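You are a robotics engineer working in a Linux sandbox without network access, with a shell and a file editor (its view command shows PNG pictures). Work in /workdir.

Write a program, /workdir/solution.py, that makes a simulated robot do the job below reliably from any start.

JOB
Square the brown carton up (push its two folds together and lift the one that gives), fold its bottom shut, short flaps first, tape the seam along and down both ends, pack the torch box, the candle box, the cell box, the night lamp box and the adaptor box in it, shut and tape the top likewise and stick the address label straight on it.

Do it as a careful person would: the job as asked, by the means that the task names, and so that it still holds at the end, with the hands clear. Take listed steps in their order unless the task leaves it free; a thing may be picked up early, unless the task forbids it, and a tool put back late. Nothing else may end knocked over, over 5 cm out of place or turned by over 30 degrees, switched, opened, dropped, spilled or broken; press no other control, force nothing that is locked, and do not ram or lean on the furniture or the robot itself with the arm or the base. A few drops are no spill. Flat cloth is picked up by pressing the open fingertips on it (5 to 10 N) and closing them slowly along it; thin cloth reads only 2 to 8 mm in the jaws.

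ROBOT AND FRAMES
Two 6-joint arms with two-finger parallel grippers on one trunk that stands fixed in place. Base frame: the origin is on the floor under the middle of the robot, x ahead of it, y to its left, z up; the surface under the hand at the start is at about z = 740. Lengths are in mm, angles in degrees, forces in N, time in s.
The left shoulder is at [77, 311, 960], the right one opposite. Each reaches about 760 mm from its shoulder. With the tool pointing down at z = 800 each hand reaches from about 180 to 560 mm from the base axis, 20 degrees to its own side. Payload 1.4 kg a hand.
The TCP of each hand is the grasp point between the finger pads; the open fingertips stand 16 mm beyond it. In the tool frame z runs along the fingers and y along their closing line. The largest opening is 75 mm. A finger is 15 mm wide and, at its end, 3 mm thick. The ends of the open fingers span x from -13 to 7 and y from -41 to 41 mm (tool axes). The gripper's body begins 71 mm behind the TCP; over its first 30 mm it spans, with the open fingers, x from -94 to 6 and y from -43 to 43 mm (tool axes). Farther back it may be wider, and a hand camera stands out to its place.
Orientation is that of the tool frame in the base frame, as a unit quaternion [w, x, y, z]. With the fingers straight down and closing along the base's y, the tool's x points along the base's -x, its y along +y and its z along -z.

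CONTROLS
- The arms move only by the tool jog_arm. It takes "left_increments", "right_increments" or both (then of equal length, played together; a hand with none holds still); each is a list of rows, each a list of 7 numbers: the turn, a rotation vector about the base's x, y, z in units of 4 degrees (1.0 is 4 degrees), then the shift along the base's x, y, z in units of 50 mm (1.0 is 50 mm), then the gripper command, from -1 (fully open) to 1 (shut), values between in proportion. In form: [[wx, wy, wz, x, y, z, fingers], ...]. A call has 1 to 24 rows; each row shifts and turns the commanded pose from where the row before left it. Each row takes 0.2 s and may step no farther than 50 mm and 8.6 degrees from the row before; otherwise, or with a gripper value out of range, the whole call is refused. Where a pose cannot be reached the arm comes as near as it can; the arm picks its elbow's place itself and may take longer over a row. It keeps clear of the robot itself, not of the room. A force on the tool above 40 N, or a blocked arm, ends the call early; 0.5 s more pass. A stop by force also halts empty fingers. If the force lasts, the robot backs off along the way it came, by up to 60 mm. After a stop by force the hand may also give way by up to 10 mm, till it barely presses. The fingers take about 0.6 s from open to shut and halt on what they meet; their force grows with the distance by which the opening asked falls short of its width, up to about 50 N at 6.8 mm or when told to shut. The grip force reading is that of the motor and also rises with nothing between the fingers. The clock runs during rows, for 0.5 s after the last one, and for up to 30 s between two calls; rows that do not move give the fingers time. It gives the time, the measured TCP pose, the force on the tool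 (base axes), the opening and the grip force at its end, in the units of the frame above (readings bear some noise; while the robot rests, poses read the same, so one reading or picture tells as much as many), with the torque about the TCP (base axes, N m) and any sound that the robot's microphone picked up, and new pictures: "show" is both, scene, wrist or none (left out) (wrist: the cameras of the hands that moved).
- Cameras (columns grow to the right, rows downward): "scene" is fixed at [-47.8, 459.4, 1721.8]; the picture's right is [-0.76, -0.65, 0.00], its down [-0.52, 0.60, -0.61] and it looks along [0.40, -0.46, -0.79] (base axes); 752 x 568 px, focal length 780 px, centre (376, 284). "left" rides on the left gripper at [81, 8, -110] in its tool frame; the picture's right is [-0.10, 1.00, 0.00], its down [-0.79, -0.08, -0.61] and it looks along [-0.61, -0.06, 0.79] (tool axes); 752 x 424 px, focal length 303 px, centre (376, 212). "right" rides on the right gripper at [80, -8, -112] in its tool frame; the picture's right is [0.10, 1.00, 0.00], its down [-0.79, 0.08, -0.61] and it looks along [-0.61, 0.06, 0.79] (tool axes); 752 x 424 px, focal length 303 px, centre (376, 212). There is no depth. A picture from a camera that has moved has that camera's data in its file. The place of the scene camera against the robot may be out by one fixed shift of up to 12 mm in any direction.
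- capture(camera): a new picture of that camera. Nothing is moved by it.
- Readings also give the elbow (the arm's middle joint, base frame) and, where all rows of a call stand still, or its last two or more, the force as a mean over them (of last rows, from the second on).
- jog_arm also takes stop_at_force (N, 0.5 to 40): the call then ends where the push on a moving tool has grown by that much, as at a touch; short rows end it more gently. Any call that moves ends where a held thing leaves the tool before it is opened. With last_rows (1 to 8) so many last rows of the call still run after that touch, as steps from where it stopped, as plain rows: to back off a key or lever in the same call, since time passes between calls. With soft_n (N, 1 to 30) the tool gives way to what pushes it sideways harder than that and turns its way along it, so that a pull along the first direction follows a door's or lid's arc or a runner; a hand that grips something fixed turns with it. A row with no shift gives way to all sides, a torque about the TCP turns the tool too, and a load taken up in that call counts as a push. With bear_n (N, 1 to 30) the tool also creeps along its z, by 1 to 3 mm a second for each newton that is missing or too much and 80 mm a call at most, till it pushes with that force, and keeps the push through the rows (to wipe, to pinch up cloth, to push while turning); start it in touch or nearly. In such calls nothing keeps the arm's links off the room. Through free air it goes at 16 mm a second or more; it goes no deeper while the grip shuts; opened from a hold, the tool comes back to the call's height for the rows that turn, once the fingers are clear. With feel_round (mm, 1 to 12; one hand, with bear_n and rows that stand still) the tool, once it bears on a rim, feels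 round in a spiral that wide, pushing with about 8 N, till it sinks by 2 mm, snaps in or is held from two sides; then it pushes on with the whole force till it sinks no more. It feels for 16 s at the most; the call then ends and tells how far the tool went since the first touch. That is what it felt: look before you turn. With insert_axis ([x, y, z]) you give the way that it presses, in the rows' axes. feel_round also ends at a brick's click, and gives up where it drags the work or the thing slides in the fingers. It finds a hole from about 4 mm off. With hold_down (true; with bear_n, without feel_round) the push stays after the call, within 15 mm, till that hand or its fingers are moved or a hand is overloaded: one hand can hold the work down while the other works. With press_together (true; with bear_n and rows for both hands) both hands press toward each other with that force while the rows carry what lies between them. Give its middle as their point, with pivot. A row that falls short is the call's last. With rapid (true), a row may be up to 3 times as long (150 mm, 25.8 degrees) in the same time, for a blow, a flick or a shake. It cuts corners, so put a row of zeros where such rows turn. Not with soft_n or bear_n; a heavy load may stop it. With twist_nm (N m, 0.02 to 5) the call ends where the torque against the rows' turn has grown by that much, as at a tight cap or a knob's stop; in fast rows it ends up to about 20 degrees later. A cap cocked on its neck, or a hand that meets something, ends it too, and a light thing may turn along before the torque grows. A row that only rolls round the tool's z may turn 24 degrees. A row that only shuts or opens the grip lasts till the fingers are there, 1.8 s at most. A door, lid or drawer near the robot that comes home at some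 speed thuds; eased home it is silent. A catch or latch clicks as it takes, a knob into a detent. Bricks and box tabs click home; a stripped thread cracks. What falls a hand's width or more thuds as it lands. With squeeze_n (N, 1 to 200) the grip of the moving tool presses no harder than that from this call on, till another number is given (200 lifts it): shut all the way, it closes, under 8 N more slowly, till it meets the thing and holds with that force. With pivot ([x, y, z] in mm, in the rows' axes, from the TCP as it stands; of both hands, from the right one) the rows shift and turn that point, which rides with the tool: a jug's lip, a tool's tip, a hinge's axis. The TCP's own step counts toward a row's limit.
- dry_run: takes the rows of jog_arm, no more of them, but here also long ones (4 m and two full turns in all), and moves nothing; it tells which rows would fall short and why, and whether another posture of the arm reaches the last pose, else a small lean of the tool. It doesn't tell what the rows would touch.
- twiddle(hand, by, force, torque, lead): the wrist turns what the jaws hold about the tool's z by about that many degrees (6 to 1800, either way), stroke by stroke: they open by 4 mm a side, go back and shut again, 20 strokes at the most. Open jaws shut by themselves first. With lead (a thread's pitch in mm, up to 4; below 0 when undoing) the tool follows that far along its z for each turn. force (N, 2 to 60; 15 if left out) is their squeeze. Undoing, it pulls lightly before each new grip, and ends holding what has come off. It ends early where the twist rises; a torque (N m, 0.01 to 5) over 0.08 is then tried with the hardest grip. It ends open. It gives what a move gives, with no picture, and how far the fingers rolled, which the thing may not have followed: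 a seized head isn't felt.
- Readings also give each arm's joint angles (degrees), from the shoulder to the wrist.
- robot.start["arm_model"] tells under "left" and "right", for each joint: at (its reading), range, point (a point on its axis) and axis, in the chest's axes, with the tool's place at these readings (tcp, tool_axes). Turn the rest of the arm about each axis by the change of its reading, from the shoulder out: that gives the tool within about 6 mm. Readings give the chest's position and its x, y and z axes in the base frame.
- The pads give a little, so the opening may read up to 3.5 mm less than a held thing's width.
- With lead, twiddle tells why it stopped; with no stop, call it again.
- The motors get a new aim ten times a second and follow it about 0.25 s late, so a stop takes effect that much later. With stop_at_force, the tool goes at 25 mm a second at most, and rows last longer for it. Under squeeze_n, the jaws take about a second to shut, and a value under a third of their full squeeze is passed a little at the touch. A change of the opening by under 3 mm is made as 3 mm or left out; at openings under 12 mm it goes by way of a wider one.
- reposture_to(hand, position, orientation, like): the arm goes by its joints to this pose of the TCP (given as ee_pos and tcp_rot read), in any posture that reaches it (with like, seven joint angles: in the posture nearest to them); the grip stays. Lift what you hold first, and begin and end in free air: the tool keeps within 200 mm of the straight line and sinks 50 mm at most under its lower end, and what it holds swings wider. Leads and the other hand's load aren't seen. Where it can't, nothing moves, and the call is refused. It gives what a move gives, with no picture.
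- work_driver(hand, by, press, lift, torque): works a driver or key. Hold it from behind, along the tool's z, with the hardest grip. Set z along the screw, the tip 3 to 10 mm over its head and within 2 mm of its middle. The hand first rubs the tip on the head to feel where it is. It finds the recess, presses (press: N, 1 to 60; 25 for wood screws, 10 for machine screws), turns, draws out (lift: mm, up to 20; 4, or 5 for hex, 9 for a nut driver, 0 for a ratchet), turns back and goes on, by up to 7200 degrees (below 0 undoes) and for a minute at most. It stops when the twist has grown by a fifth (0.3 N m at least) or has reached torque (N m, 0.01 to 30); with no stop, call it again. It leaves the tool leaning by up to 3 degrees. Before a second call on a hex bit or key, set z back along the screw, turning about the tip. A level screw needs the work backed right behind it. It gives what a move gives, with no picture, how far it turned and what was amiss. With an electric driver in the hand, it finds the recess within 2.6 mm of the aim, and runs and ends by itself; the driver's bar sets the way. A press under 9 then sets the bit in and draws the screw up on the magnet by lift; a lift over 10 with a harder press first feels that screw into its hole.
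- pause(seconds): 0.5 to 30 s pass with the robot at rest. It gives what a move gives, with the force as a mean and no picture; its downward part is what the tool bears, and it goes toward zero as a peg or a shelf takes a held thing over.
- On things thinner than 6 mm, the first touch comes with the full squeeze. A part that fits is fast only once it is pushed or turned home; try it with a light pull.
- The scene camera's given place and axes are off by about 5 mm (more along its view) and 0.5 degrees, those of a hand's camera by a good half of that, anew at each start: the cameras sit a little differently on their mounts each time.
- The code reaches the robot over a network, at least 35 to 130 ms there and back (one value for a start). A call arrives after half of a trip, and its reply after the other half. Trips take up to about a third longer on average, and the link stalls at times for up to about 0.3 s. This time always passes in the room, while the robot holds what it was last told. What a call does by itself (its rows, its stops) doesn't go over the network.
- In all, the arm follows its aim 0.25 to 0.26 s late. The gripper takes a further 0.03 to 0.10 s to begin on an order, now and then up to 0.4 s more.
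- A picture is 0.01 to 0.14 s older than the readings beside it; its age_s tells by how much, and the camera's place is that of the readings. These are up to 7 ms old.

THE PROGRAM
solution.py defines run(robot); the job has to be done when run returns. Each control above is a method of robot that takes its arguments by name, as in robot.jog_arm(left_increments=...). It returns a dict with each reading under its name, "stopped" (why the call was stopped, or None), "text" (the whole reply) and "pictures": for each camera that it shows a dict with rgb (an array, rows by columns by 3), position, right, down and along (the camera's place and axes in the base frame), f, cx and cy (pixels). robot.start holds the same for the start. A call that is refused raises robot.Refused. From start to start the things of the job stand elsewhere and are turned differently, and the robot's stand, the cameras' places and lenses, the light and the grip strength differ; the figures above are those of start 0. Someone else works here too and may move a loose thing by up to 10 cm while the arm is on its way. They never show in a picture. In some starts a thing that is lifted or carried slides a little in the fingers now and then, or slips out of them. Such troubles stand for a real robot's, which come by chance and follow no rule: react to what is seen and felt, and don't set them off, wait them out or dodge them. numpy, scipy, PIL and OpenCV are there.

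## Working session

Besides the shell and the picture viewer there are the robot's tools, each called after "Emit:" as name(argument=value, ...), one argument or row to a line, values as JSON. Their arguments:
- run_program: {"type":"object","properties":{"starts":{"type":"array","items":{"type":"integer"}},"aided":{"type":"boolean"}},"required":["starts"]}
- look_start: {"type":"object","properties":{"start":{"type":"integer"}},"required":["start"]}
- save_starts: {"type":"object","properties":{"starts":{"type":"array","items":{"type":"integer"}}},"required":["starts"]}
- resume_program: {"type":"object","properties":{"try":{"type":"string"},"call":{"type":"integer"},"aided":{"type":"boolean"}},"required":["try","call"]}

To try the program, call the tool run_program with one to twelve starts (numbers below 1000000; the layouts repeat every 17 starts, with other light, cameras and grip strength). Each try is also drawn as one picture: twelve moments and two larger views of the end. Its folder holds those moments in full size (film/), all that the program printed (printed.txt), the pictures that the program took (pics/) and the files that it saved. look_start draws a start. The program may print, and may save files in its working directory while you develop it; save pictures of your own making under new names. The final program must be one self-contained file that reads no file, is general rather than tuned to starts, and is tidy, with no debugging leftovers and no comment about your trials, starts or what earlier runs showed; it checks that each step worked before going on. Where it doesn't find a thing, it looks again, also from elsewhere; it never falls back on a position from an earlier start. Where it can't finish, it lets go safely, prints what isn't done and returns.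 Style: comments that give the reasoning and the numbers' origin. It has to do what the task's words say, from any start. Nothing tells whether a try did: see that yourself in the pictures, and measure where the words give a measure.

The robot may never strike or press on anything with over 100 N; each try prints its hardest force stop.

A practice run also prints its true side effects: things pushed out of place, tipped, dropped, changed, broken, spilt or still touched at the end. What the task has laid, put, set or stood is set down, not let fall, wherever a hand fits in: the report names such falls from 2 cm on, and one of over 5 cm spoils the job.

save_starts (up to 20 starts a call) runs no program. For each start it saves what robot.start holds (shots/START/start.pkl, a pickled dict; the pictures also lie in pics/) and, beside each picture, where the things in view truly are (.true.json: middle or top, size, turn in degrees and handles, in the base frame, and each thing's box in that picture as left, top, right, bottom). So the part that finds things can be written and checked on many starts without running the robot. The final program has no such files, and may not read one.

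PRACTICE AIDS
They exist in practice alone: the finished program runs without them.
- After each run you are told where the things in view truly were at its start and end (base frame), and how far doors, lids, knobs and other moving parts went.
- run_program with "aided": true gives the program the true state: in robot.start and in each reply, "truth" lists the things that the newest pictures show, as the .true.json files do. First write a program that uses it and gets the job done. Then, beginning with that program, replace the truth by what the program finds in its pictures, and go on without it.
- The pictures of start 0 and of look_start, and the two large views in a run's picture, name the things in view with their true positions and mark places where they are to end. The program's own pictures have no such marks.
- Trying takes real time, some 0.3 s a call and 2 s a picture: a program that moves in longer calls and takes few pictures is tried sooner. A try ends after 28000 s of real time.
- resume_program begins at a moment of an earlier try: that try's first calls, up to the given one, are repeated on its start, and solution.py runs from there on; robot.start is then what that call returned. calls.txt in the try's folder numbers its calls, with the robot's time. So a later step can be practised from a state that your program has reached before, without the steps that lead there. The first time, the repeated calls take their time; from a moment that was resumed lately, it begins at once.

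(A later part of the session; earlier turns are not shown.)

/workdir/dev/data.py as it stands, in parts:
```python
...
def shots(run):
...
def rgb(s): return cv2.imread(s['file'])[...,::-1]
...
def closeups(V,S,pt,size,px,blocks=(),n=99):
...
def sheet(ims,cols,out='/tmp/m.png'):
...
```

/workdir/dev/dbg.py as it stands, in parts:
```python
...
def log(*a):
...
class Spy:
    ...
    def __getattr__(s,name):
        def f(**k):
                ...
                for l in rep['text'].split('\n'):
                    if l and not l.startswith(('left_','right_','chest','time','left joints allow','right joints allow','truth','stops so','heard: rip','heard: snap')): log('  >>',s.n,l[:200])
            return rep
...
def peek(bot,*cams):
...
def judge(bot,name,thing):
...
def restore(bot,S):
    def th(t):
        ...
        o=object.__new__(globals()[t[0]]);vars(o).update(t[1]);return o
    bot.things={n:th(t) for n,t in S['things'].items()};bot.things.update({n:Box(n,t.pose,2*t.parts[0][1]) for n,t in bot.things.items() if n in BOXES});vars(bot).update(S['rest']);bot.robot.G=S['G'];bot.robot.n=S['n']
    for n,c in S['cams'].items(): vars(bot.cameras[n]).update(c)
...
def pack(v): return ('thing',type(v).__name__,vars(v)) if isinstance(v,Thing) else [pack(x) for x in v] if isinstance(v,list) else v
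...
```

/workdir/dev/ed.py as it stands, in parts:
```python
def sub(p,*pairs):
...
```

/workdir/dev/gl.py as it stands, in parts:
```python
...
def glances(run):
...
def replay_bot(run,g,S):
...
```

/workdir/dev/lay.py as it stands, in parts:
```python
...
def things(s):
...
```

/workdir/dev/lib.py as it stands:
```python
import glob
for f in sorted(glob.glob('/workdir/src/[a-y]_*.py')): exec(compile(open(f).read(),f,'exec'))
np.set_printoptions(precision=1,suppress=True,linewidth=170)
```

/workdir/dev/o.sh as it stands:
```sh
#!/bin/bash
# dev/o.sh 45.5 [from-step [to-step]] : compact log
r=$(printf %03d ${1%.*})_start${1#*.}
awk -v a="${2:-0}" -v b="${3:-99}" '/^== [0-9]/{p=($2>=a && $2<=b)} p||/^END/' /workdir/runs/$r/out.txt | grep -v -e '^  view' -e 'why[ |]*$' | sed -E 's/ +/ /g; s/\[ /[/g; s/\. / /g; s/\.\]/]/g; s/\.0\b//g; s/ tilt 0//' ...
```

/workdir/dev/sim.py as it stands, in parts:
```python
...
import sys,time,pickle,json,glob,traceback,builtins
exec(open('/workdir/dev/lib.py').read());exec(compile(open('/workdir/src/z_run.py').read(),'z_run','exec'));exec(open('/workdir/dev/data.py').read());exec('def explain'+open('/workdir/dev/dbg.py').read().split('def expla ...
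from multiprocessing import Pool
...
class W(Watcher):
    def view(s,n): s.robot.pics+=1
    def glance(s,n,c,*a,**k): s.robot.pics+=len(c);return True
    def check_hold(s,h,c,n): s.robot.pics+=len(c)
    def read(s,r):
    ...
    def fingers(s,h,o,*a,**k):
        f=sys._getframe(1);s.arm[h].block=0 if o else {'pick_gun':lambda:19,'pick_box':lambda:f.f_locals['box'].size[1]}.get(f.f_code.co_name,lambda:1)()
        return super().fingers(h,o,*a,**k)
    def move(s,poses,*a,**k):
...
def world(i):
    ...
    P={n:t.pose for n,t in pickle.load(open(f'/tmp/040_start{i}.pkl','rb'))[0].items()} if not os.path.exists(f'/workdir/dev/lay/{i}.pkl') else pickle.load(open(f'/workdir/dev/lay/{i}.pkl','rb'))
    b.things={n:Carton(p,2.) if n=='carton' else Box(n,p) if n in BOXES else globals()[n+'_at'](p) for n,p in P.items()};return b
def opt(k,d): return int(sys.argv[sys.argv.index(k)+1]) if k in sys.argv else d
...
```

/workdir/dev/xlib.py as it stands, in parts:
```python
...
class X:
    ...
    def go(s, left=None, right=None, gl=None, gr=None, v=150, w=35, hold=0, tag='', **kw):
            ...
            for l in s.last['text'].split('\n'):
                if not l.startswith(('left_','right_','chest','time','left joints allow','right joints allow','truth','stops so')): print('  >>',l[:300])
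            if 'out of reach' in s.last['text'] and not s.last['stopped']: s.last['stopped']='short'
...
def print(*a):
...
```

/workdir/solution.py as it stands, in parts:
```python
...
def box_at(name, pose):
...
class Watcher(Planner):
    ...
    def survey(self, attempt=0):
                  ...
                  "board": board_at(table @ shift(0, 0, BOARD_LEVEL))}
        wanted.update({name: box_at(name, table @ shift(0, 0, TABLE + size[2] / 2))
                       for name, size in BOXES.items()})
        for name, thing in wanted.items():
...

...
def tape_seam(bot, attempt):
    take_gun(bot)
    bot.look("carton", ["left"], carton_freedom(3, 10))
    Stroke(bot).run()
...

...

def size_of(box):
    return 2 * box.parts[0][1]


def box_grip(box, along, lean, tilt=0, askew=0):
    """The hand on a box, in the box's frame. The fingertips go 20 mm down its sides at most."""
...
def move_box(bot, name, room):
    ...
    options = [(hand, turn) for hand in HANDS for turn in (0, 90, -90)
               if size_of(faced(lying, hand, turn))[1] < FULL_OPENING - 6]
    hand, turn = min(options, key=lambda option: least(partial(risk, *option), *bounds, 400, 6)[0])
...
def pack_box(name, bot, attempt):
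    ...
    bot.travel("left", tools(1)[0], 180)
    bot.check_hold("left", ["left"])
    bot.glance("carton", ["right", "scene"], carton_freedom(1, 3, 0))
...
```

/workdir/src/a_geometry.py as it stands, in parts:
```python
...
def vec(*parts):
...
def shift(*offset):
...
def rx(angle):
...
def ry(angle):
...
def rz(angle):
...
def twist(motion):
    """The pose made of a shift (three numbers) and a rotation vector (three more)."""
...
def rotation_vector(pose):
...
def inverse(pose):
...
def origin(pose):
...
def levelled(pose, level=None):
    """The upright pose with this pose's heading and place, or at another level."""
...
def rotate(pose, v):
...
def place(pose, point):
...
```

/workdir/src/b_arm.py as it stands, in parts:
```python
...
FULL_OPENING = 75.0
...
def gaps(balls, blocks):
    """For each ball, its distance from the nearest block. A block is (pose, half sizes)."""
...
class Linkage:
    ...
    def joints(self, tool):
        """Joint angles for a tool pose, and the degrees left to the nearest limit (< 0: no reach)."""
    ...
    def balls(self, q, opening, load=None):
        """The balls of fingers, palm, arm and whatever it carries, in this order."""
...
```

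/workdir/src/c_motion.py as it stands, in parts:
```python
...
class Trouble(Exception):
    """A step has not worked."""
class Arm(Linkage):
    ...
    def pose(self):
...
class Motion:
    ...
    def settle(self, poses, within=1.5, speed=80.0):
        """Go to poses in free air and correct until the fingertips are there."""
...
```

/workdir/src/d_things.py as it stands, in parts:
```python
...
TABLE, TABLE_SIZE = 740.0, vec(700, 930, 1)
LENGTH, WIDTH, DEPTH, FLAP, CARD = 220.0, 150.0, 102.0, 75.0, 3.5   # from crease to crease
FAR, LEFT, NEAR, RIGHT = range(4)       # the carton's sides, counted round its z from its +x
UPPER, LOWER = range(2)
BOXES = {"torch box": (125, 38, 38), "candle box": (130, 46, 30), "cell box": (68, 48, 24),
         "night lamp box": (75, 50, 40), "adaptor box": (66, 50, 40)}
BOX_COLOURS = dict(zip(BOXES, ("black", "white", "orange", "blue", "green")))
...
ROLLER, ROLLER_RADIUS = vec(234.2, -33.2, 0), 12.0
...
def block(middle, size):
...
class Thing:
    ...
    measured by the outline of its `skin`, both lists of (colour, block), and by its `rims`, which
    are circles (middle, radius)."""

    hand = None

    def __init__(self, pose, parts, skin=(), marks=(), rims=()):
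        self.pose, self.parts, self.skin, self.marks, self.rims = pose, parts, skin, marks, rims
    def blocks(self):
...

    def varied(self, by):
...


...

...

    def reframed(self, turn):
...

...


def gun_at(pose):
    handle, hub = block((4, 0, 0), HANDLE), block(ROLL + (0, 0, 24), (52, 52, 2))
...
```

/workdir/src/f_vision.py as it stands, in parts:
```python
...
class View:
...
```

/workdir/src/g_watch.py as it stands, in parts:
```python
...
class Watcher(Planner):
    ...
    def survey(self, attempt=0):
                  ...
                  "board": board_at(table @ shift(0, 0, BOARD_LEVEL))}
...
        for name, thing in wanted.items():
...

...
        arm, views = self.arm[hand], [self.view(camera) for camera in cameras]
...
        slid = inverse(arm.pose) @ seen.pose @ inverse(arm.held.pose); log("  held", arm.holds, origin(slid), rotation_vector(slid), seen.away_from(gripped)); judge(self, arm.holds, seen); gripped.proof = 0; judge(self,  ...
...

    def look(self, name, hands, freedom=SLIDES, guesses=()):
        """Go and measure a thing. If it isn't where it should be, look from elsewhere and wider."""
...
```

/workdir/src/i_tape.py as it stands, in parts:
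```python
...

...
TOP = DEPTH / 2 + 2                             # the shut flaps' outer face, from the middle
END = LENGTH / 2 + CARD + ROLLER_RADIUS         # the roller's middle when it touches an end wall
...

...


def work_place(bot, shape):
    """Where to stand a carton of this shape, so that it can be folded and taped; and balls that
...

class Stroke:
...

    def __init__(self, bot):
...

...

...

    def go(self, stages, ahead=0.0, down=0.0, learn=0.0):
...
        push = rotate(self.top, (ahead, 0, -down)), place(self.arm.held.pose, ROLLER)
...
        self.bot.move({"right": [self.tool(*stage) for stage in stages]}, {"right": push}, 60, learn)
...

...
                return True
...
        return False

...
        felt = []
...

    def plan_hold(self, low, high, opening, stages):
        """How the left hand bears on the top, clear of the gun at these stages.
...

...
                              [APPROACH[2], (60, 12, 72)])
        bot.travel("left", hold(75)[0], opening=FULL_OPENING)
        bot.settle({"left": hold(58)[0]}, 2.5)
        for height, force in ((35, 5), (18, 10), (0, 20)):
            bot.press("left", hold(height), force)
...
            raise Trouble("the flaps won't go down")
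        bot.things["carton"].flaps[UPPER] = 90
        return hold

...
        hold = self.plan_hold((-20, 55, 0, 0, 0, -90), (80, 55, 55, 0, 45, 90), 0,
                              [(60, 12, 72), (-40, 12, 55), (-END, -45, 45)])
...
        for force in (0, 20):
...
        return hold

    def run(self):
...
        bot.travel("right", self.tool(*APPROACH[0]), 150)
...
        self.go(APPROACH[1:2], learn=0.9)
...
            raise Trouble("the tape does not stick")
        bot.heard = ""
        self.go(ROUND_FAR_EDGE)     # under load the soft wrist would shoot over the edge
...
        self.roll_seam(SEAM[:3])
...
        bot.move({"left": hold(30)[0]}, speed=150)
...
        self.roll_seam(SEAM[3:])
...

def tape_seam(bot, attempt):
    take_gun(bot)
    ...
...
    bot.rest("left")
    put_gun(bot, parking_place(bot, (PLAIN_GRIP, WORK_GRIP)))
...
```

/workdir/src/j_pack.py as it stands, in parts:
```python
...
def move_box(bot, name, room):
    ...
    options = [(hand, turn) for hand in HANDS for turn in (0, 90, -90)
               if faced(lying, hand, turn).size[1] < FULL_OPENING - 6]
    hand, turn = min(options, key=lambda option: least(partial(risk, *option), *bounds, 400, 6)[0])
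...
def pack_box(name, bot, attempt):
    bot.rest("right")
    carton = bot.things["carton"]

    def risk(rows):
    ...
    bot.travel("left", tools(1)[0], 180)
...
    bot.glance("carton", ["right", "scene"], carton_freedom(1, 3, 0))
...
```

View /tmp/m.png

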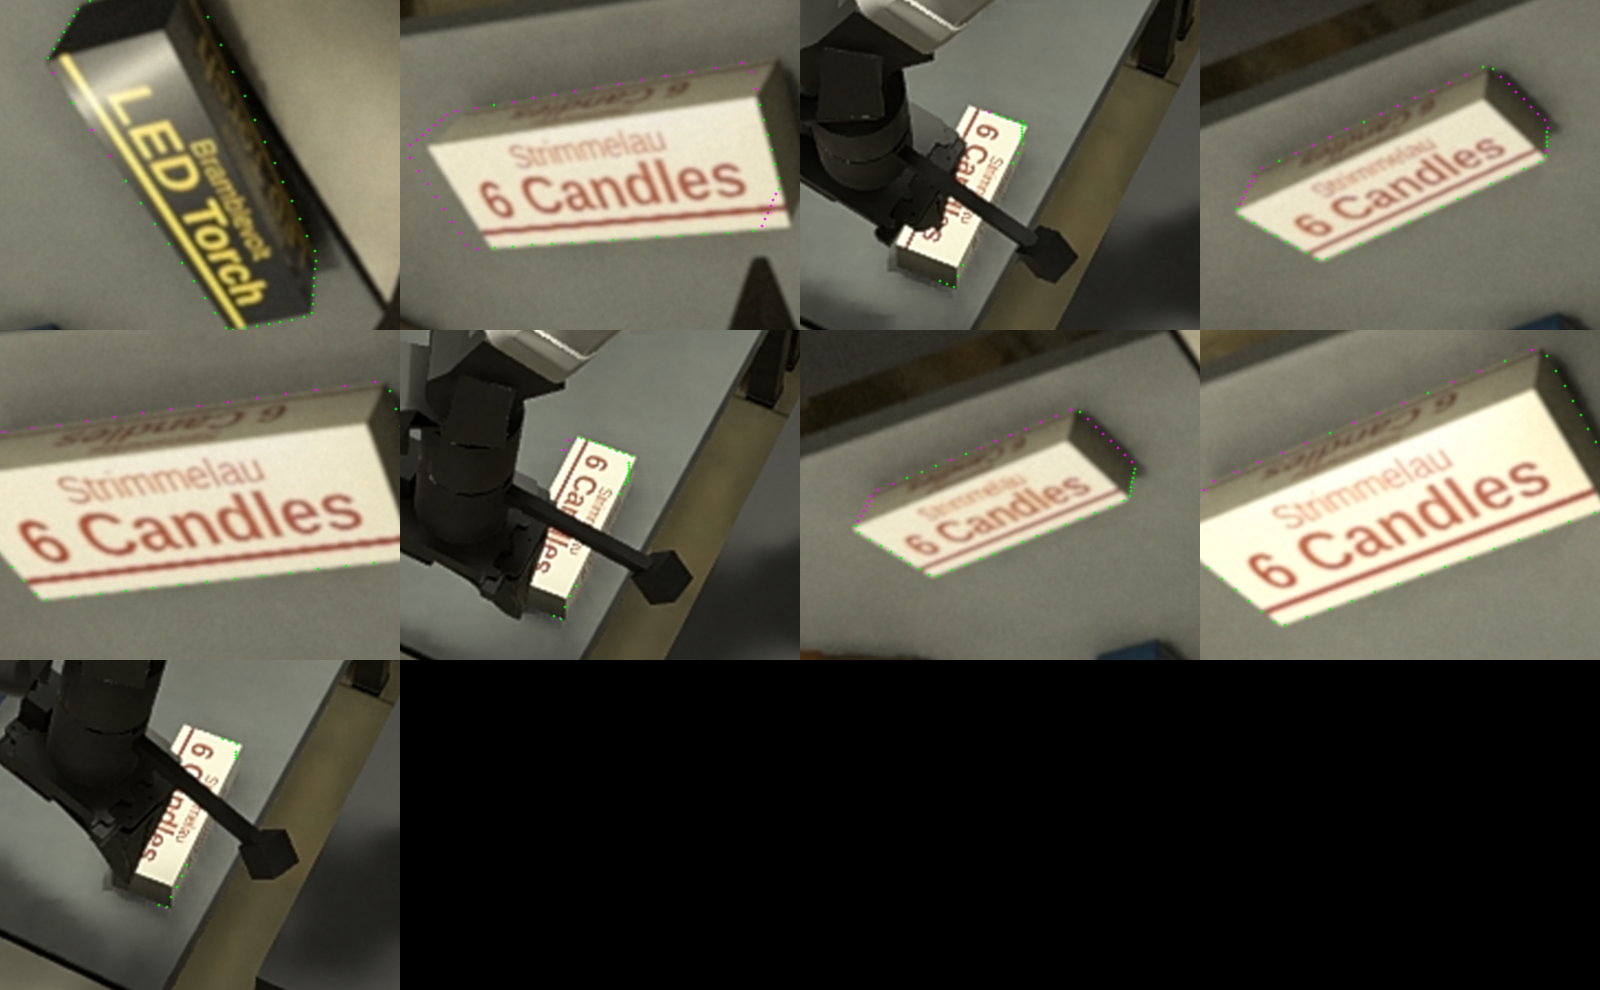

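```bash
cd /workdir && export OMP_NUM_THREADS=1 OPENBLAS_NUM_THREADS=1 && cat > /tmp/e.py <<'E'
exec(open('/workdir/dev/ed.py').read())
sub('d_', ('    def reframed(self','def gun_at'), '''    def varied(self, by):
        """A copy, shifted (three numbers) and turned (three more) about its origin, or in the axes
        of the hand that holds it."""
        axes = shift(origin(self.pose)) if self.hand is None else self.hand
        return self.but(pose=axes @ twist(by) @ inverse(axes) @ self.pose)


class Box(Thing):
    """One of the boxes to pack. Its `size` is taken along the axes of its pose."""

    def __init__(self, name, pose, size=None):
        self.name, self.size, colour = name, vec(*BOXES[name]) if size is None else size, BOX_COLOURS[name]
        body, lid = block((0, 0, 0), self.size), block(self.size * (0, 0, 0.5), self.size * (1, 1, 0.01))
        # The white box's sides are as grey as the table, and the black one is known by its print.
        shown = lid if colour == "white" else body
        super().__init__(pose, [body], [(colour, shown)], [("yellow" if colour == "black" else colour, shown)])

    def reframed(self, turn):
        """The same box, described in axes that are turned by right angles."""
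        return Box(self.name, self.pose @ turn, np.abs(rotate(inverse(turn), self.size)))

    def tumbled(self):
        """The ways in which it could lie on the table here, one for each face."""
        sizes = [self.size[list(order)] for order in ((0, 1, 2), (0, 2, 1), (2, 1, 0))]
        return [Box(self.name, levelled(self.pose, TABLE + size[2] / 2), size) for size in sizes]


''', '''    are circles (middle, radius)."""

''','''    are circles (middle, radius)."""

    hand = None

''')
sub('g_', '''wanted.update({name: box_at(name, table @ shift(0, 0, TABLE + size[2] / 2))
                       for name, size in BOXES.items()})''','''wanted.update({name: Box(name, table @ raised(TABLE + size[2] / 2)) for name, size in BOXES.items()})''',
('    def check_hold','    def look('),'''    def check_hold(self, hand, cameras, noticeable):
        """Measure how the held thing sits in the fingers. It can only slide and turn along the pads."""
        arm, views = self.arm[hand], [self.view(camera) for camera in cameras]
        gripped = arm.held.but(pose=arm.pose @ arm.held.pose, hand=arm.pose)
        seen, = fit([gripped], [vec(5, 1, 5, 0.7, 6, 0.7)], views, self.blocks("table"), (20, 8, 4))
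        slid = inverse(arm.pose) @ seen.pose @ inverse(arm.held.pose); log("  held", arm.holds, origin(slid), rotation_vector(slid), seen.away_from(gripped)); judge(self, arm.holds, seen); gripped.proof = 0; judge(self, arm.holds, gripped)  # DEBUG
        if seen.proof > 0.6 and seen.away_from(gripped) > noticeable:
            arm.held.pose = inverse(arm.pose) @ seen.pose

''')
s=open('/workdir/src/j_pack.py').read()
s=s.replace('''def size_of(box):
    return 2 * box.parts[0][1]


''','')
import re
s=re.sub(r'size_of\((box|lying)\)',r'\1.size',s).replace('size_of(faced(lying, hand, turn))','faced(lying, hand, turn).size').replace('bot.check_hold("left", ["left"])','bot.check_hold("left", ["left", "scene"], 6)')
open('/workdir/src/j_pack.py','w').write(s)
sub('i_', ('def gun_pose','def work_place'),'''def gun_pose(top, along, height, pitch, skew=0, tilt=0):
    return top @ shift(along, 0, height) @ rz(skew) @ rx(tilt) @ ry(pitch) @ rx(90) @ shift(-ROLLER)


''', ('class Stroke:','    def plan_hold'),'''class Stroke:
    """One strip of tape over the carton's upper seam. The roller lays tape only while it lies flat
    on the card, and then the tape is heard to rip off the roll. After 8 cm in the air it snaps."""

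    def __init__(self, bot):
        self.bot, self.arm, carton = bot, bot.arm["right"], bot.things["carton"]
        self.top, self.drag = levelled(carton.pose) @ raised(TOP), 2.0
        self.skew, self.tilt = carton.corner - 90, 0.0      # to lie flat on the end walls; on the top

    def tool(self, along, height, pitch):
        skew = np.interp(height, (-10, 10), (self.skew, 0))
        return gun_pose(self.top, along, height, pitch, skew, self.tilt) @ inverse(self.arm.held.pose)

    def gun(self):
        return inverse(self.top) @ self.arm.pose @ self.arm.held.pose

    def go(self, stages, ahead=0.0, down=0.0, learn=0.0):
        """True if tape has come off the roll."""
        push = rotate(self.top, (ahead, 0, -down)), place(self.arm.held.pose, ROLLER)
        before = len(self.bot.heard)
        self.bot.move({"right": [self.tool(*stage) for stage in stages]}, {"right": push}, 60, learn)
        log("   ", stages[-1], place(self.gun(), ROLLER), np.degrees(-self.gun()[2, 2]), self.bot.heard[before:].replace("heard: ", ""))  # DEBUG
        return "rip" in self.bot.heard[before:]

    def roll_wall(self, end, heights, pitch):
        """Roll along the far wall (`end` 1) or the near one (-1). False if no tape would stick."""
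        square = self.skew
        for force, self.skew in ((4, square), (4.5, square + 3.5), (4.5, square - 3.5), (6, square)):
            self.go([(end * (END + 12), heights[0], pitch)], learn=1)
            if any([self.go([(end * END, height, pitch)], -end * force) for height in heights][1:]):
                return True
            self.go([(end * (END + 12), heights[-1], pitch)])
        return False

    def level_roller(self, along, pitch):
        """Rocked either way, the roller rises on one end; the two heights tell where it lies flat."""
        felt = []
        for self.tilt in (6, -6):
            self.go([(along, ROLLER_RADIUS, pitch)], 0, 7)
            felt.append((-self.gun()[2, 2], place(self.gun(), ROLLER)[2]))
        (first, first_height), (second, second_height) = felt
        self.tilt = np.clip(np.degrees(first + second - (first_height - second_height) / (TAPE / 2)) / 2, -6, 6)
        log("  level at", self.tilt)  # DEBUG

    def roll_seam(self, stages):
        """Roll with 8 N, pulling harder where the unwinding tape holds the gun back."""
        for along, pitch in stages:
            self.go([(along, ROLLER_RADIUS, pitch)], -self.drag, 8)
            self.drag = np.clip(self.drag + 0.12 * (place(self.gun(), ROLLER)[0] - along), -2, 6)

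''', ('    def run(self):','def tape_seam'),'''    def hold_flaps(self):
        """The left fingers press one long flap down each. Their 20 N also keep the carton from sliding."""
        bot = self.bot
        hold = self.plan_hold((-70, 0, 0, -35, 10, 0), (-40, 0, 0, 35, 50, 0), FULL_OPENING,
                              [APPROACH[2], (60, 12, 72)])
        bot.travel("left", hold(75)[0], opening=FULL_OPENING)
        bot.settle({"left": hold(58)[0]}, 2.5)
        for height, force in ((35, 5), (18, 10), (0, 20)):
            bot.press("left", hold(height), force)
        log("  hold", place(inverse(self.top) @ bot.arm["left"].pose, hold(0)[1])); peek(bot)  # DEBUG
        if place(inverse(self.top) @ bot.arm["left"].pose, hold(0)[1])[2] > 12:
            raise Trouble("the flaps won't go down")
        bot.things["carton"].flaps[UPPER] = 90
        return hold

    def hold_aside(self):
        """Once the roller holds the flaps, the left hand moves aside to let it pass."""
        hold = self.plan_hold((-20, 55, 0, 0, 0, -90), (80, 55, 55, 0, 45, 90), 0,
                              [(60, 12, 72), (-40, 12, 55), (-END, -45, 45)])
        self.bot.travel("left", hold(25)[0], opening=0)
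        for force in (0, 20):
            self.bot.press("left", hold(0), force)
        return hold

    def run(self):
        """True if the strip went on in one piece."""
        bot = self.bot
        bot.travel("right", self.tool(*APPROACH[0]), 150)
        bot.check_hold("right", CAMERA_ERRORS, 15)
        self.go(APPROACH[1:2], learn=0.9)
        hold = self.hold_flaps()
        if not self.roll_wall(1, (-45, -27, -10), 85):
            raise Trouble("the tape does not stick")
        bot.heard = ""
        self.go(ROUND_FAR_EDGE)     # under load the soft wrist would shoot over the edge
        self.level_roller(*SEAM[0])
        self.roll_seam(SEAM[:3])
        peek(bot); log("  truth tilt", bot.robot.T.get("red tape gun", {}).get("tilt"))  # DEBUG
        bot.move({"left": hold(30)[0]}, speed=150)
        hold = self.hold_aside()
        self.roll_seam(SEAM[3:])
        peek(bot); log("  truth tilt", bot.robot.T.get("red tape gun", {}).get("tilt"))  # DEBUG
        self.go(ROUND_NEAR_EDGE, learn=1)
        whole = self.roll_wall(-1, (-20, -35, -50), 45) and "snap" not in bot.heard
        peek(bot)  # DEBUG
        for stage in TEAR_OFF:
            self.go([stage])
        bot.move({"left": hold(40)[0]}, speed=150)
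        return whole


''', '''    Stroke(bot).run()
    bot.rest("left")
    put_gun(bot, parking_place(bot, (PLAIN_GRIP, WORK_GRIP)))
''','''    whole = Stroke(bot).run()
    bot.rest("left")
    put_gun(bot, parking_place(bot, (PLAIN_GRIP, WORK_GRIP)))
    if not whole:
        raise Trouble("the tape has a gap")
''','''    bot.look("carton", ["left"], carton_freedom(3, 10))''','''    carton = bot.things["carton"]
    bot.look("carton", ["left"], carton_freedom(3, 10), [carton.folded((LEFT, RIGHT), angle) for angle in (52, 90)])''',
'TOP = DEPTH / 2 + 2 ','TAPE = 50.0                                     # the width of tape and roller\nTOP = DEPTH / 2 + 2 ')
s=open('/workdir/dev/sim.py').read().replace('box_at(n,p)','Box(n,p)').replace("size_of(f.f_locals['box'])","f.f_locals['box'].size").replace("def check_hold(s,h,c)","def check_hold(s,h,c,n)").replace("heard: rip snap","heard: rip");open('/workdir/dev/sim.py','w').write(s)
s=open('/workdir/dev/dbg.py').read().replace("    bot.things={n:th(t) for n,t in S['things'].items()};","    bot.things={n:th(t) for n,t in S['things'].items()};bot.things.update({n:Box(n,t.pose,2*t.parts[0][1]) for n,t in bot.things.items() if n in BOXES});").replace("'truth','stops so')","'truth','stops so','heard: rip','heard: snap')");open('/workdir/dev/dbg.py','w').write(s)
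E
python /tmp/e.py && grep -n "box_at\|size_of" src/*.py dev/v5.py dev/v8.py; python dev/gl.py 47.5 candle && python dev/build.py debug --to 14 --tries 2 --resume 046_start5 3
```

```text
47.5 8 [0.9, 0.9, 0.91]
resume at call 177
```

Emit:
resume_program(
  try="046_start5",
  call=177,
  aided=true,
)

```text
start 5: the program ran to its end; ended at 546 s after 161 calls; force stops 0; side effects: none; picture: runs/048_start5/film.png
truly, at the start (base frame, mm): brown carton middle [410.0, 35.0, 742.0], turned -90.0 degrees; torch box middle [402.0, 399.0, 759.0], turned -8.0 degrees; brown carton inside top [365.0, 35.0, 818.0], turned -90.0 degrees; candle box middle [284.0, 288.0, 755.0], turned 93.0 degrees; cell box middle [648.0, 256.0, 752.0], turned -21.0 degrees; night lamp box middle [490.0, 240.0, 760.0], turned -4.0 degrees; adaptor box middle [606.0, 55.0, 760.0], turned -100.0 degrees; address label middle [630.0, -210.0, 815.0], turned -90.0 degrees; brown carton back bottom flap middle [321.0, -115.0, 751.0], turned to 0.0 degrees (shut 90.0, open 0.0); brown carton front bottom flap middle [321.0, 35.0, 742.0], turned to 0.0 degrees (shut 90.0, open 0.0); brown carton left bottom flap middle [325.0, 70.0, 748.0], turned to 0.0 degrees (shut 90.0, open 0.0); brown carton back wall middle [410.0, -115.0, 751.0], turned to 178.0 degrees (shut 90.0, open 0.0); brown carton left wall middle [410.0, 70.0, 748.0], turned to 2.0 degrees (shut 90.0, open 0.0); brown carton back top flap middle [499.0, -115.0, 751.0], turned to 0.0 degrees (shut 90.0, open 0.0); brown carton front top flap middle [499.0, 35.0, 742.0], turned to 0.0 degrees (shut 90.0, open 0.0); brown carton left top flap middle [495.0, 70.0, 748.0], turned to 0.0 degrees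 (shut 90.0, open 0.0)
truly, at the end (base frame, mm): brown carton middle [394.0, -67.0, 792.0], turned 142.0 degrees; torch box middle [396.0, 402.0, 759.0], turned -9.0 degrees; candle box middle [284.0, 288.0, 755.0], turned 93.0 degrees; cell box middle [648.0, 256.0, 752.0], turned -21.0 degrees; night lamp box middle [490.0, 240.0, 760.0], turned -4.0 degrees; adaptor box middle [606.0, 55.0, 760.0], turned -100.0 degrees; address label middle [630.0, -210.0, 815.0], turned -90.0 degrees; red tape gun middle [333.0, -302.0, 769.0], turned -71.0 degrees; leaking battery middle [375.0, 530.0, 771.0], turned -90.0 degrees; brown carton right top flap middle [348.0, 64.0, 877.0], turned to -1.4 degrees (shut 90.0, open 0.0); brown carton front top flap middle [394.0, -67.0, 881.0], turned to 0.4 degrees (shut 90.0, open 0.0); lantern hood middle [455.0, 680.0, 874.0], turned -90.0 degrees; brown carton back top flap middle [482.0, 58.0, 881.0], turned to 1.2 degrees (shut 90.0, open 0.0); brown carton left top flap middle [527.0, -73.0, 877.0], turned to -1.3 degrees (shut 90.0, open 0.0); scrap tray middle [525.0, 515.0, 755.0], turned -93.0 degrees; lantern globe middle [455.0, 680.0, 834.0], turned -90.0 degrees
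truly, parts that move: brown carton back bottom flap turns from 90 (shut) to 0 (open) degrees: 0 at the start, 0 to 90.4 on the way, 90.3 at the end; brown carton front bottom flap turns from 90 (shut) to 0 (open) degrees: 0 at the start, 0 to 90.4 on the way, 90.3 at the end; brown carton left bottom flap turns from 90 (shut) to 0 (open) degrees: 0 at the start, 0 to 90.4 on the way, 90 at the end; brown carton back wall turns from 90 (shut) to 0 (open) degrees: 178 at the start, 92.6 to 178 on the way, 92.6 at the end; brown carton left wall turns from 90 (shut) to 0 (open) degrees: 2 at the start, 2 to 87.4 on the way, 87.4 at the end; brown carton back top flap turns from 90 (shut) to 0 (open) degrees: 0 at the start, 0 to 1.7 on the way, 1.2 at the end; brown carton front top flap turns from 90 (shut) to 0 (open) degrees: 0 at the start, -0.2 to 0.6 on the way, 0.4 at the end; brown carton left top flap turns from 90 (shut) to 0 (open) degrees: 0 at the start, -4.1 to 0 on the way, -1.3 at the end
```

```bash
cd /workdir; ls -d runs/04[7-9]*; W=150 dev/o.sh 48.5
```

```text
runs/047_start5
runs/048_start5

== 3 taping its bottom call 177 t=293 cpu=0
 see #180 gun 0.96 [349 -375 769] 2 err [-0 -2 0] 0.3
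 see #183 gun 0.94 [349 -373 769] 2.1 err [-1 1 0] 0.3
 plan lay the gun down [290 -218.4 -71.6] risk 0.01
 laid [287.5 -218.7 769 ] [-0.3 0.2 -71.1]
 see #196 gun 0.89 [289 -220 769] -71.4 err [-0 -3 0] -0.1
 see #202 carton 0.98 [435 -8 865] -34.2 c 87.4 [91 52 92 52] err [3 1 -2] | [382, -68, 866] yaw -34 tilt 90 bbf=53 fbf=53 lbf=89 lw=87 rbf=92 rw=87
 held gun [2.7 0.1 1.3] [-0.6 1.7 -0.7] 6.8
 see #206 gun 0.66 [569 -97 1218] -58.2 err [1 -1 -0] -14 tilt 89
 see #206 gun 0.00 [568 -99 1221] -42.1 err [0 -1 2] 2.2 tilt 89
 (150.5, 0, 85) [148.6 -1.1 0.3] -0.2 
 plan hold the carton [-70 0 0 -2.4 29.6 0 ] risk 0.01
 hold [-83.2 1.8 -5.1] #213 [381, -69, 866] yaw -34 tilt 90 bbf=90 fbf=90 lbf=90 lw=87 rbf=92 rw=87
 (137.5, -45, 85) [138 0.5 -44.6] 0 
 (125.5, -45, 85) [120.5 0.1 -50.5] -0.4 
 (125.5, -27, 85) [120.5 -3.3 -37.3] -1 
 (125.5, -10, 85) [120.6 -1.3 -20.5] -0.8 
 (137.5, -10, 85) [138.2 0 -13 ] -0.1 
 (137.5, -45, 85) [137 1.2 -46.1] 0 
 (125.5, -45, 85) [120.8 -3.6 -50.7] -0.5 
 (125.5, -27, 85) [120.8 -4.7 -36.3] -0.9 rip
 (125.5, -10, 85) [121.1 -4.4 -16.5] -0.8 
 (104, 18, 75) [106.5 2 19.9] 0.5 
 (104, 12, 72) [108.7 1.1 12.7] 6.3 rip
 (104, 12, 72) [107.8 2.7 14.2] -5.2 
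 level at 2.2
 (104, 12, 72) [93.8 2.2 12.7] 2 
 (80, 12, 72) [82.3 -0 13 ] 2.3 rip
 (60, 12, 72) [59 0.6 12.7] 2.4  #229 [381, -69, 866] yaw -34 tilt 90 bbf=90 fbf=90 lbf=90 lw=87 rbf=92 rw=87
 truth tilt 93
 plan hold the carton [8.3 55 28.9 0 21 14.9] risk 0.03
 (20, 12, 62) [17.8 2.6 12.8] 2.7 rip
 (-25, 12, 55) [-25.2 2.7 13 ] 2.5 rip
 (-60, 12, 55) [-59.6 0.5 13.4] 2.4 rip
 (-85, 12, 50) [-83.8 2.2 12.9] 2.2 rip
 (-103, 12, 45) [-101.9 2.3 13.1] 2.3 rip #239 [381, -69, 866] yaw -34 tilt 90 bbf=90 fbf=90 lbf=90 lw=87 rbf=92 rw=87
 truth tilt 92
 (-137.5, -22, 45) [-137.4 2.5 -20.8] 2.1 
 (-137.5, -20, 45) [-139.5 1.3 -22.4] 2.2 
 (-125.5, -20, 45) [-124.1 -2.9 -18.1] 2.3 rip
 (-125.5, -35, 45) [-124.1 -3.1 -34.7] 2.4 rip
 (-125.5, -50, 45) [-124.3 -0.6 -45.2] 3.3  #245 [381, -69, 866] yaw -34 tilt 90 bbf=90 fbf=90 lbf=90 lw=87 rbf=92 rw=87
 (-150.5, -45, 56) [-150.6 0.9 -43 ] 3 
 (-160.5, 20, 75) [-160.8 -1.6 21.5] 3 
 (-160.5, 60, 75) [-161.6 -0.7 62.8] 2.9 snap
 (-160.5, 100, 75) [-160.4 -1.3 102.9] 3 
 plan lay the gun down [290.3 -218.9 -71.9] risk 0.01
 laid [288.9 -221.7 767.8] [-1.1 -1 -71.3]
== 4 turning it over call 260 t=415 cpu=7
 see #265 carton 0.96 [433 -5 864] -33.6 c 87.5 [90 88 90 87] err [1 -0 -3] | [382, -65, 866] yaw -33 tilt 90 bbf=90 btf=2 fbf=90 lbf=90 lw=87 rbf=92 
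 plan turn the carton over [-74.6 41.2 24.6 0 -15.9 45 33.2 0.3] risk 0.32
 see #279 carton 0.90 [522 -66 851] 60.1 c 87.8 [90 87 90 89] err [-1 -1 -2] | [472, -123, 853] yaw 52 tilt 87 bbf=90 fbf=90 lbf=90 lw=87 rbf=90 rw=87
 plan stand the carton [437.4 -7.8 -36.8] risk 0.07
 plan carry the carton [3 37 0.3 14 0.6] risk 0.02
 by right 2
 see #293 carton 0.94 [442 -6 790] -37.5 c 92.4 [-2 -0 2 3] err [0 -1 -2] | [393, -66, 792] yaw 143 tilt 90 bbf=90 fbf=90 lbf=90 lw=87 rbf=90 rw=87
== 5 packing the torch box call 293 t=482 cpu=14
 see #297 torch box 0.68 [406 404 759] -12.4 err [-3 7 0] -4.1
 see #300 torch box 0.85 [408 400 759] -9.7 err [-1 3 0] -1.4
 plan pack the torch box [21.9 28.4 7.9 -39.1 -7.5] risk 0.49
 why | | finger:3 palm:8 | joint:-2 | palm:6 | | | | | | |
 see #303 torch box 0.84 [408 400 759] -8.8 err [-1 3 0] -0.5
 width 37.6
 held torch box [-3.4 -0 1.6] [-0.8 3.9 -0.2] 7
 see #310 torch box 0.74 [430 -21 957] -38.5 err [-1 -1 3] -0.3 tilt 11
 see #310 torch box 0.00 [428 -19 957] -38.6 err [-3 1 3] -0.3 tilt 11
 see #312 carton 0.96 [442 -7 790] -37.7 c 92.1 [-1 1 2 3] err [-0 -2 -2] | [393, -66, 792] yaw 143 tilt 90 bbf=90 fbf=90 lbf=90 lw=87 rbf=90 rw=87
 >> 313 stopped in row 9 (left hand): the arm was blocked (hand on something outside); the commanded pose is now the measured one
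!! TROUBLE stopped in row 9 (left hand): the arm was blocked (hand on something outside); the commanded pose is now the measured one #315 [390, -64, 7
 see #329 torch box 0.71 [397 409 763] -13.5 err [-6 9 4] -4.2
 plan reach the torch box [7.2 0 2.2 -0.6 465.3 357.4 1.3] risk 0.04
 by left 0
 see #332 torch box 0.70 [400 406 763] -3.5 err [-3 6 4] 5.8
!! TROUBLE the torch box is not where it was #333 [394, -67, 792] yaw 142 tilt 90 bbf=90 fbf=90 lbf=90 lw=87 rbf=90 rw=87 #338 [394, -67, 792] yaw 142
END 5 packing the torch box: the torch box is not where it was
```

```bash
cd /workdir; python dev/pic.py 3 0.7 48.5:263,264,291,309,311,315
```

```text
(no output)
```

View /tmp/m.png

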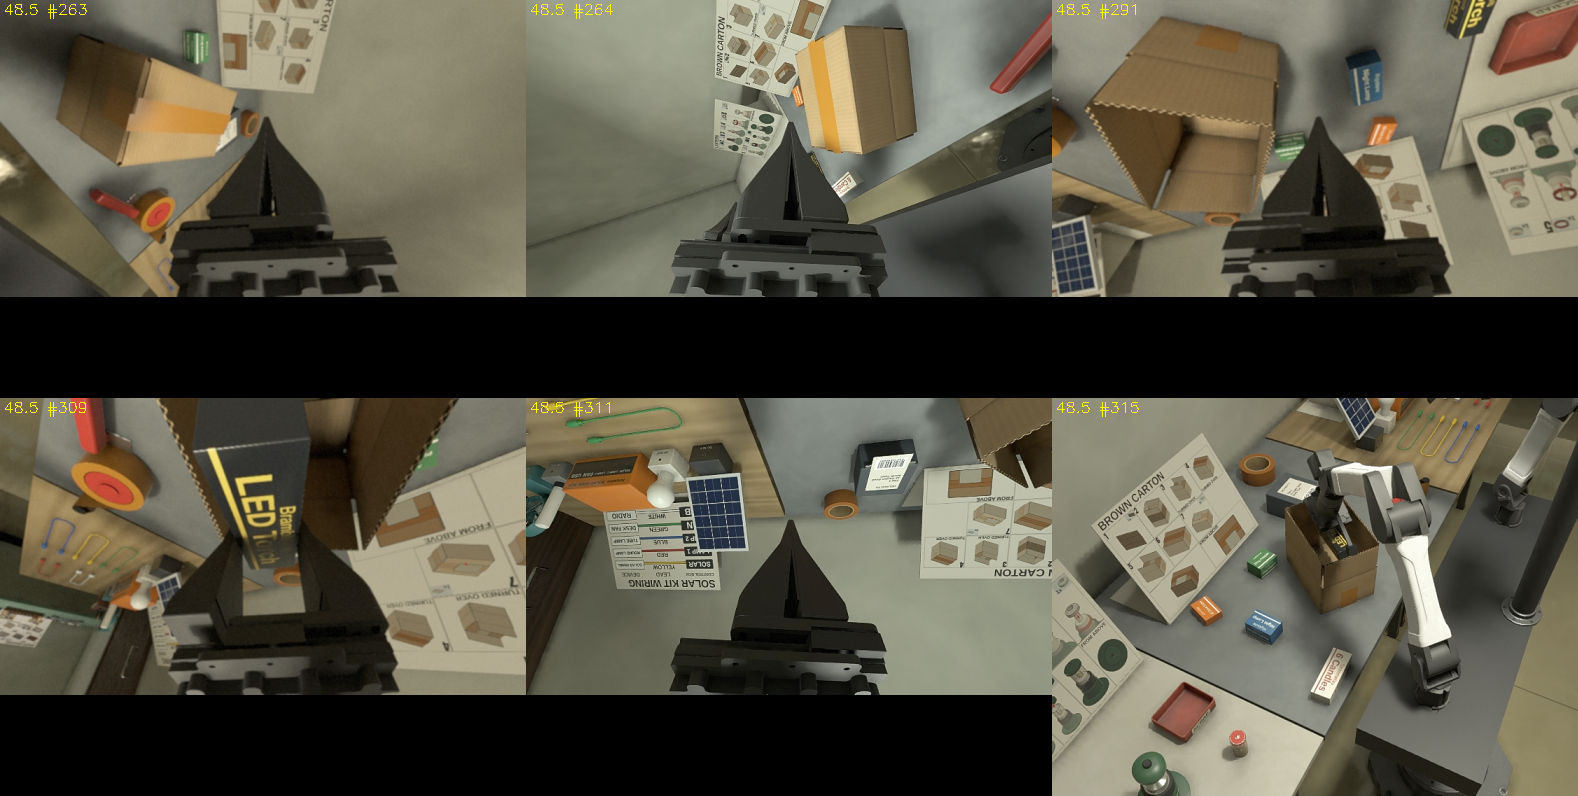

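```bash
cd /workdir && export OMP_NUM_THREADS=1 OPENBLAS_NUM_THREADS=1 && cat > /tmp/g.py <<'E'
__name__='x'
exec(open('/workdir/dev/gl.py').read())
run='048_start5';S={s['n']:s for s in shots(run)};g=[g for g in glances(run) if g[0]==310][0]
b,V,ss=replay_bot(run,g,S);c=b.things['carton'];A=b.arm['left']
def rep(pose):
    B=A.balls(A.joints(pose)[0],38,A.load);G=gaps(B,c.blocks());print('tcp',origin(inverse(c.pose)@pose),*[f'{i}:{G[i]:.0f}@{place(inverse(c.pose),B[i,:3]).round()}' for i in np.argsort(G)[:3]])
print(FINGER_COUNT,HAND_COUNT,ARM_COUNT)
row=vec(21.9,28.4,7.9,-39.1,-7.5)
for sh in np.linspace(1,0,11): rep(way_in(c,'torch box',A.held,row[2:],sh)@inverse(A.held.pose))
b.read(dict(S[315]['last'],text=''));print('stop',A.force);rep(A.pose)
v=View(b.cameras['scene'],dict(S[315]['pic'],rgb=rgb(S[315])),b.arm)
sheet(closeups([v],[S[315]],origin(c.pose)+(20,-10,110),260,700) or [cv2.resize(np.uint8(255*(cv2.imread(S[315]['file'])[110:290,320:500]/255)**.6),None,fx=4,fy=4,interpolation=cv2.INTER_CUBIC)],1)
E
python /tmp/g.py; grep -n "def pack" -A26 dev/t0.py | cut -c1-260; grep -n "def drop" -A14 dev/t0.py | cut -c1-260
```

```text
64 87 99
tcp [ 10.8 -14.7 180.4] 102:47@[ 48. -17. 164.] 101:50@[ 15. -17. 168.] 100:53@[-17. -16. 172.]
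tcp [ 17.9 -16.5 161.2] 102:36@[ 55. -19. 145.] 32:38@[ 20. -38. 150.] 101:38@[ 23. -18. 149.]
tcp [ 24.3 -18.4 142. ] 32:28@[ 26. -40. 131.] 33:29@[ 31. -40. 133.] 35:30@[ 24. -40. 137.]
tcp [ 30.  -20.3 122.7] 102:26@[ 68. -22. 108.] 38:26@[ 27. -41. 124.] 42:26@[ 23. -41. 132.]
tcp [ 34.8 -22.1 103.4] 102:20@[ 73. -24.  90.] 86:20@[-98. -12. 162.] 50:21@[ 20. -43. 133.]
tcp [ 38.9 -24.   84. ] 86:2@[-94. -14. 141.] 102:15@[ 77. -26.  71.] 54:16@[ 19. -45. 127.]
tcp [ 42.3 -25.9  64.7] 86:-6@[-92. -16. 120.] 102:11@[ 81. -28.  52.] 59:12@[ 15. -47. 123.]
tcp [ 44.9 -27.8  45.3] 86:-3@[-89. -18.  99.] 102:8@[ 84. -30.  33.] 72:11@[  7. -49. 119.]
tcp [ 46.8 -29.7  25.9] 86:-1@[-88. -20.  79.] 102:7@[ 86. -31.  14.] 72:10@[  8. -51.  99.]
tcp [ 47.9 -31.5   6.4] 86:1@[-87. -22.  59.] 102:6@[ 87. -33.  -5.] 72:9@[  9. -53.  80.]
tcp [ 48.2 -33.4 -13.1] 86:1@[-87. -24.  39.] 102:3@[ 87. -35. -25.] 101:3@[ 54. -35. -25.]
stop [ 1.7 -1.9 -0.3]
tcp [ 30.5 -23.6  70.9] 86:-10@[-101.  -14.  132.] 59:14@[  6. -45. 130.] 54:16@[ 12. -45. 114.]
158:def pack(x,n,again=True):
159-    h='left';t=x.things[n];sz=BOXES[n];O=x.blocks(n);Q=facing(h,t.pose);c=x.things['carton'];s,b,z=SLOTS[n];w=sz[1]+7;bl=fill(t.but(pose=np.eye(4)).blocks(),30)
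160-    D=lambda r,u=0:c.pose@shift(s+r[...,3]*u**2,b*(1-.5*u),-44+z+sz[2]/2+(195-z)*u)@rx(r[...,2]*np.sign(b))@ry(-r[...,4]*u**2)
161-    def risk(r):
162-        g=grip(sz,r)
163-        return x.risk({h:Q@g},75,O)+np.max([x.risk({h:D(r,u)@g},w,O)+nearness(gaps(move_balls(D(r,u),bl),c.blocks()).min(-1),3)*(u>0) for u in (0,.25,.5,.75,1)],0)+.05*((r[:,0]-5)/15)**2+.03*(r[:,2]/8)**2
164-    try:
165-        r=x.choose(risk,(-12,-10,0,-40,-10),(22,40,12,40,30),'pack '+n)
166-        if risk(r[None])[0]>.6 and again: raise Trouble()
167-    except Trouble:
168-        if not again: raise
169-        stage(x,n,turn=90*(n=='adaptor box'));return pack(x,n,False)
170-    g=grip(sz,r);pick(x,h,n,Q@g,g);x.travel(h,D(r,1)@g,180);x.move({h:[D(r,u)@g for u in (.75,.5,.25)]},speed=100,learn=.8)
171-    drop(x,h,n,t,D(r)@g,g,w);x.shot(h,pat=n);log(origin(t.pose));x.move({h:[D(r,u)@g for u in (.25,.5,.75,.95)]},speed=150);x.shot(h,pat='box|carton')
145:def drop(x,h,n,t,T,g,w):
146-    a=x.arm[h];x.settle({h:up(8)@T});x.move({h:up(-1)@T},speed=30);x.fingers(h,w,10);a.load=None;t.pose=T@inverse(g);x.things[n]=t
147-def sync(x,n,*cams):
148-    T=x.shot(*cams,pat=n)
149-    if n in T: x.things[n].pose=shift(T[n]['centre'])@rz(T[n]['yaw'])
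150-def stage(x,n,h='left',turn=0):
151-    t=x.things[n];sz=BOXES[n];O=x.blocks(n);Q=facing(h,t.pose,turn);bl=fill(t.but(pose=np.eye(4)).blocks(),30)
152-    G=lambda r:rz(turn)@grip(sz,r);D=lambda r:shift(r[...,2],r[...,3],TABLE+sz[2]/2)@rz(r[...,4])
153-    def risk(r):
154-        z=0*r[:,0]
155-        return x.risk({h:Q@grip(sz,r)},75,O)+x.risk({h:D(r)@G(r)},75,O)+nearness(gaps(move_balls(D(r),bl),O).min(-1),6)+sum(x.risk({'left':D(r)@grip(sz,vec(z,l))},75,O,alone=True) for l in (0,30))+.01*(r[:,0]/10)**2
156-    r=x.choose(risk,(-10,0,290,100,-90),(10,55,480,340,40),'stage',600)
157-    pick(x,h,n,Q@grip(sz,r),G(r));T=D(r)@G(r);x.travel(h,up(45)@T);drop(x,h,n,t,T,G(r),75);x.go(**{h:up(45)@T});log(origin(t.pose),heading(t.pose));sync(x,n,h)
158-def pack(x,n,again=True):
159-    h='left';t=x.things[n];sz=BOXES[n];O=x.blocks(n);Q=facing(h,t.pose);c=x.things['carton'];s,b,z=SLOTS[n];w=sz[1]+7;bl=fill(t.but(pose=np.eye(4)).blocks(),30)
```

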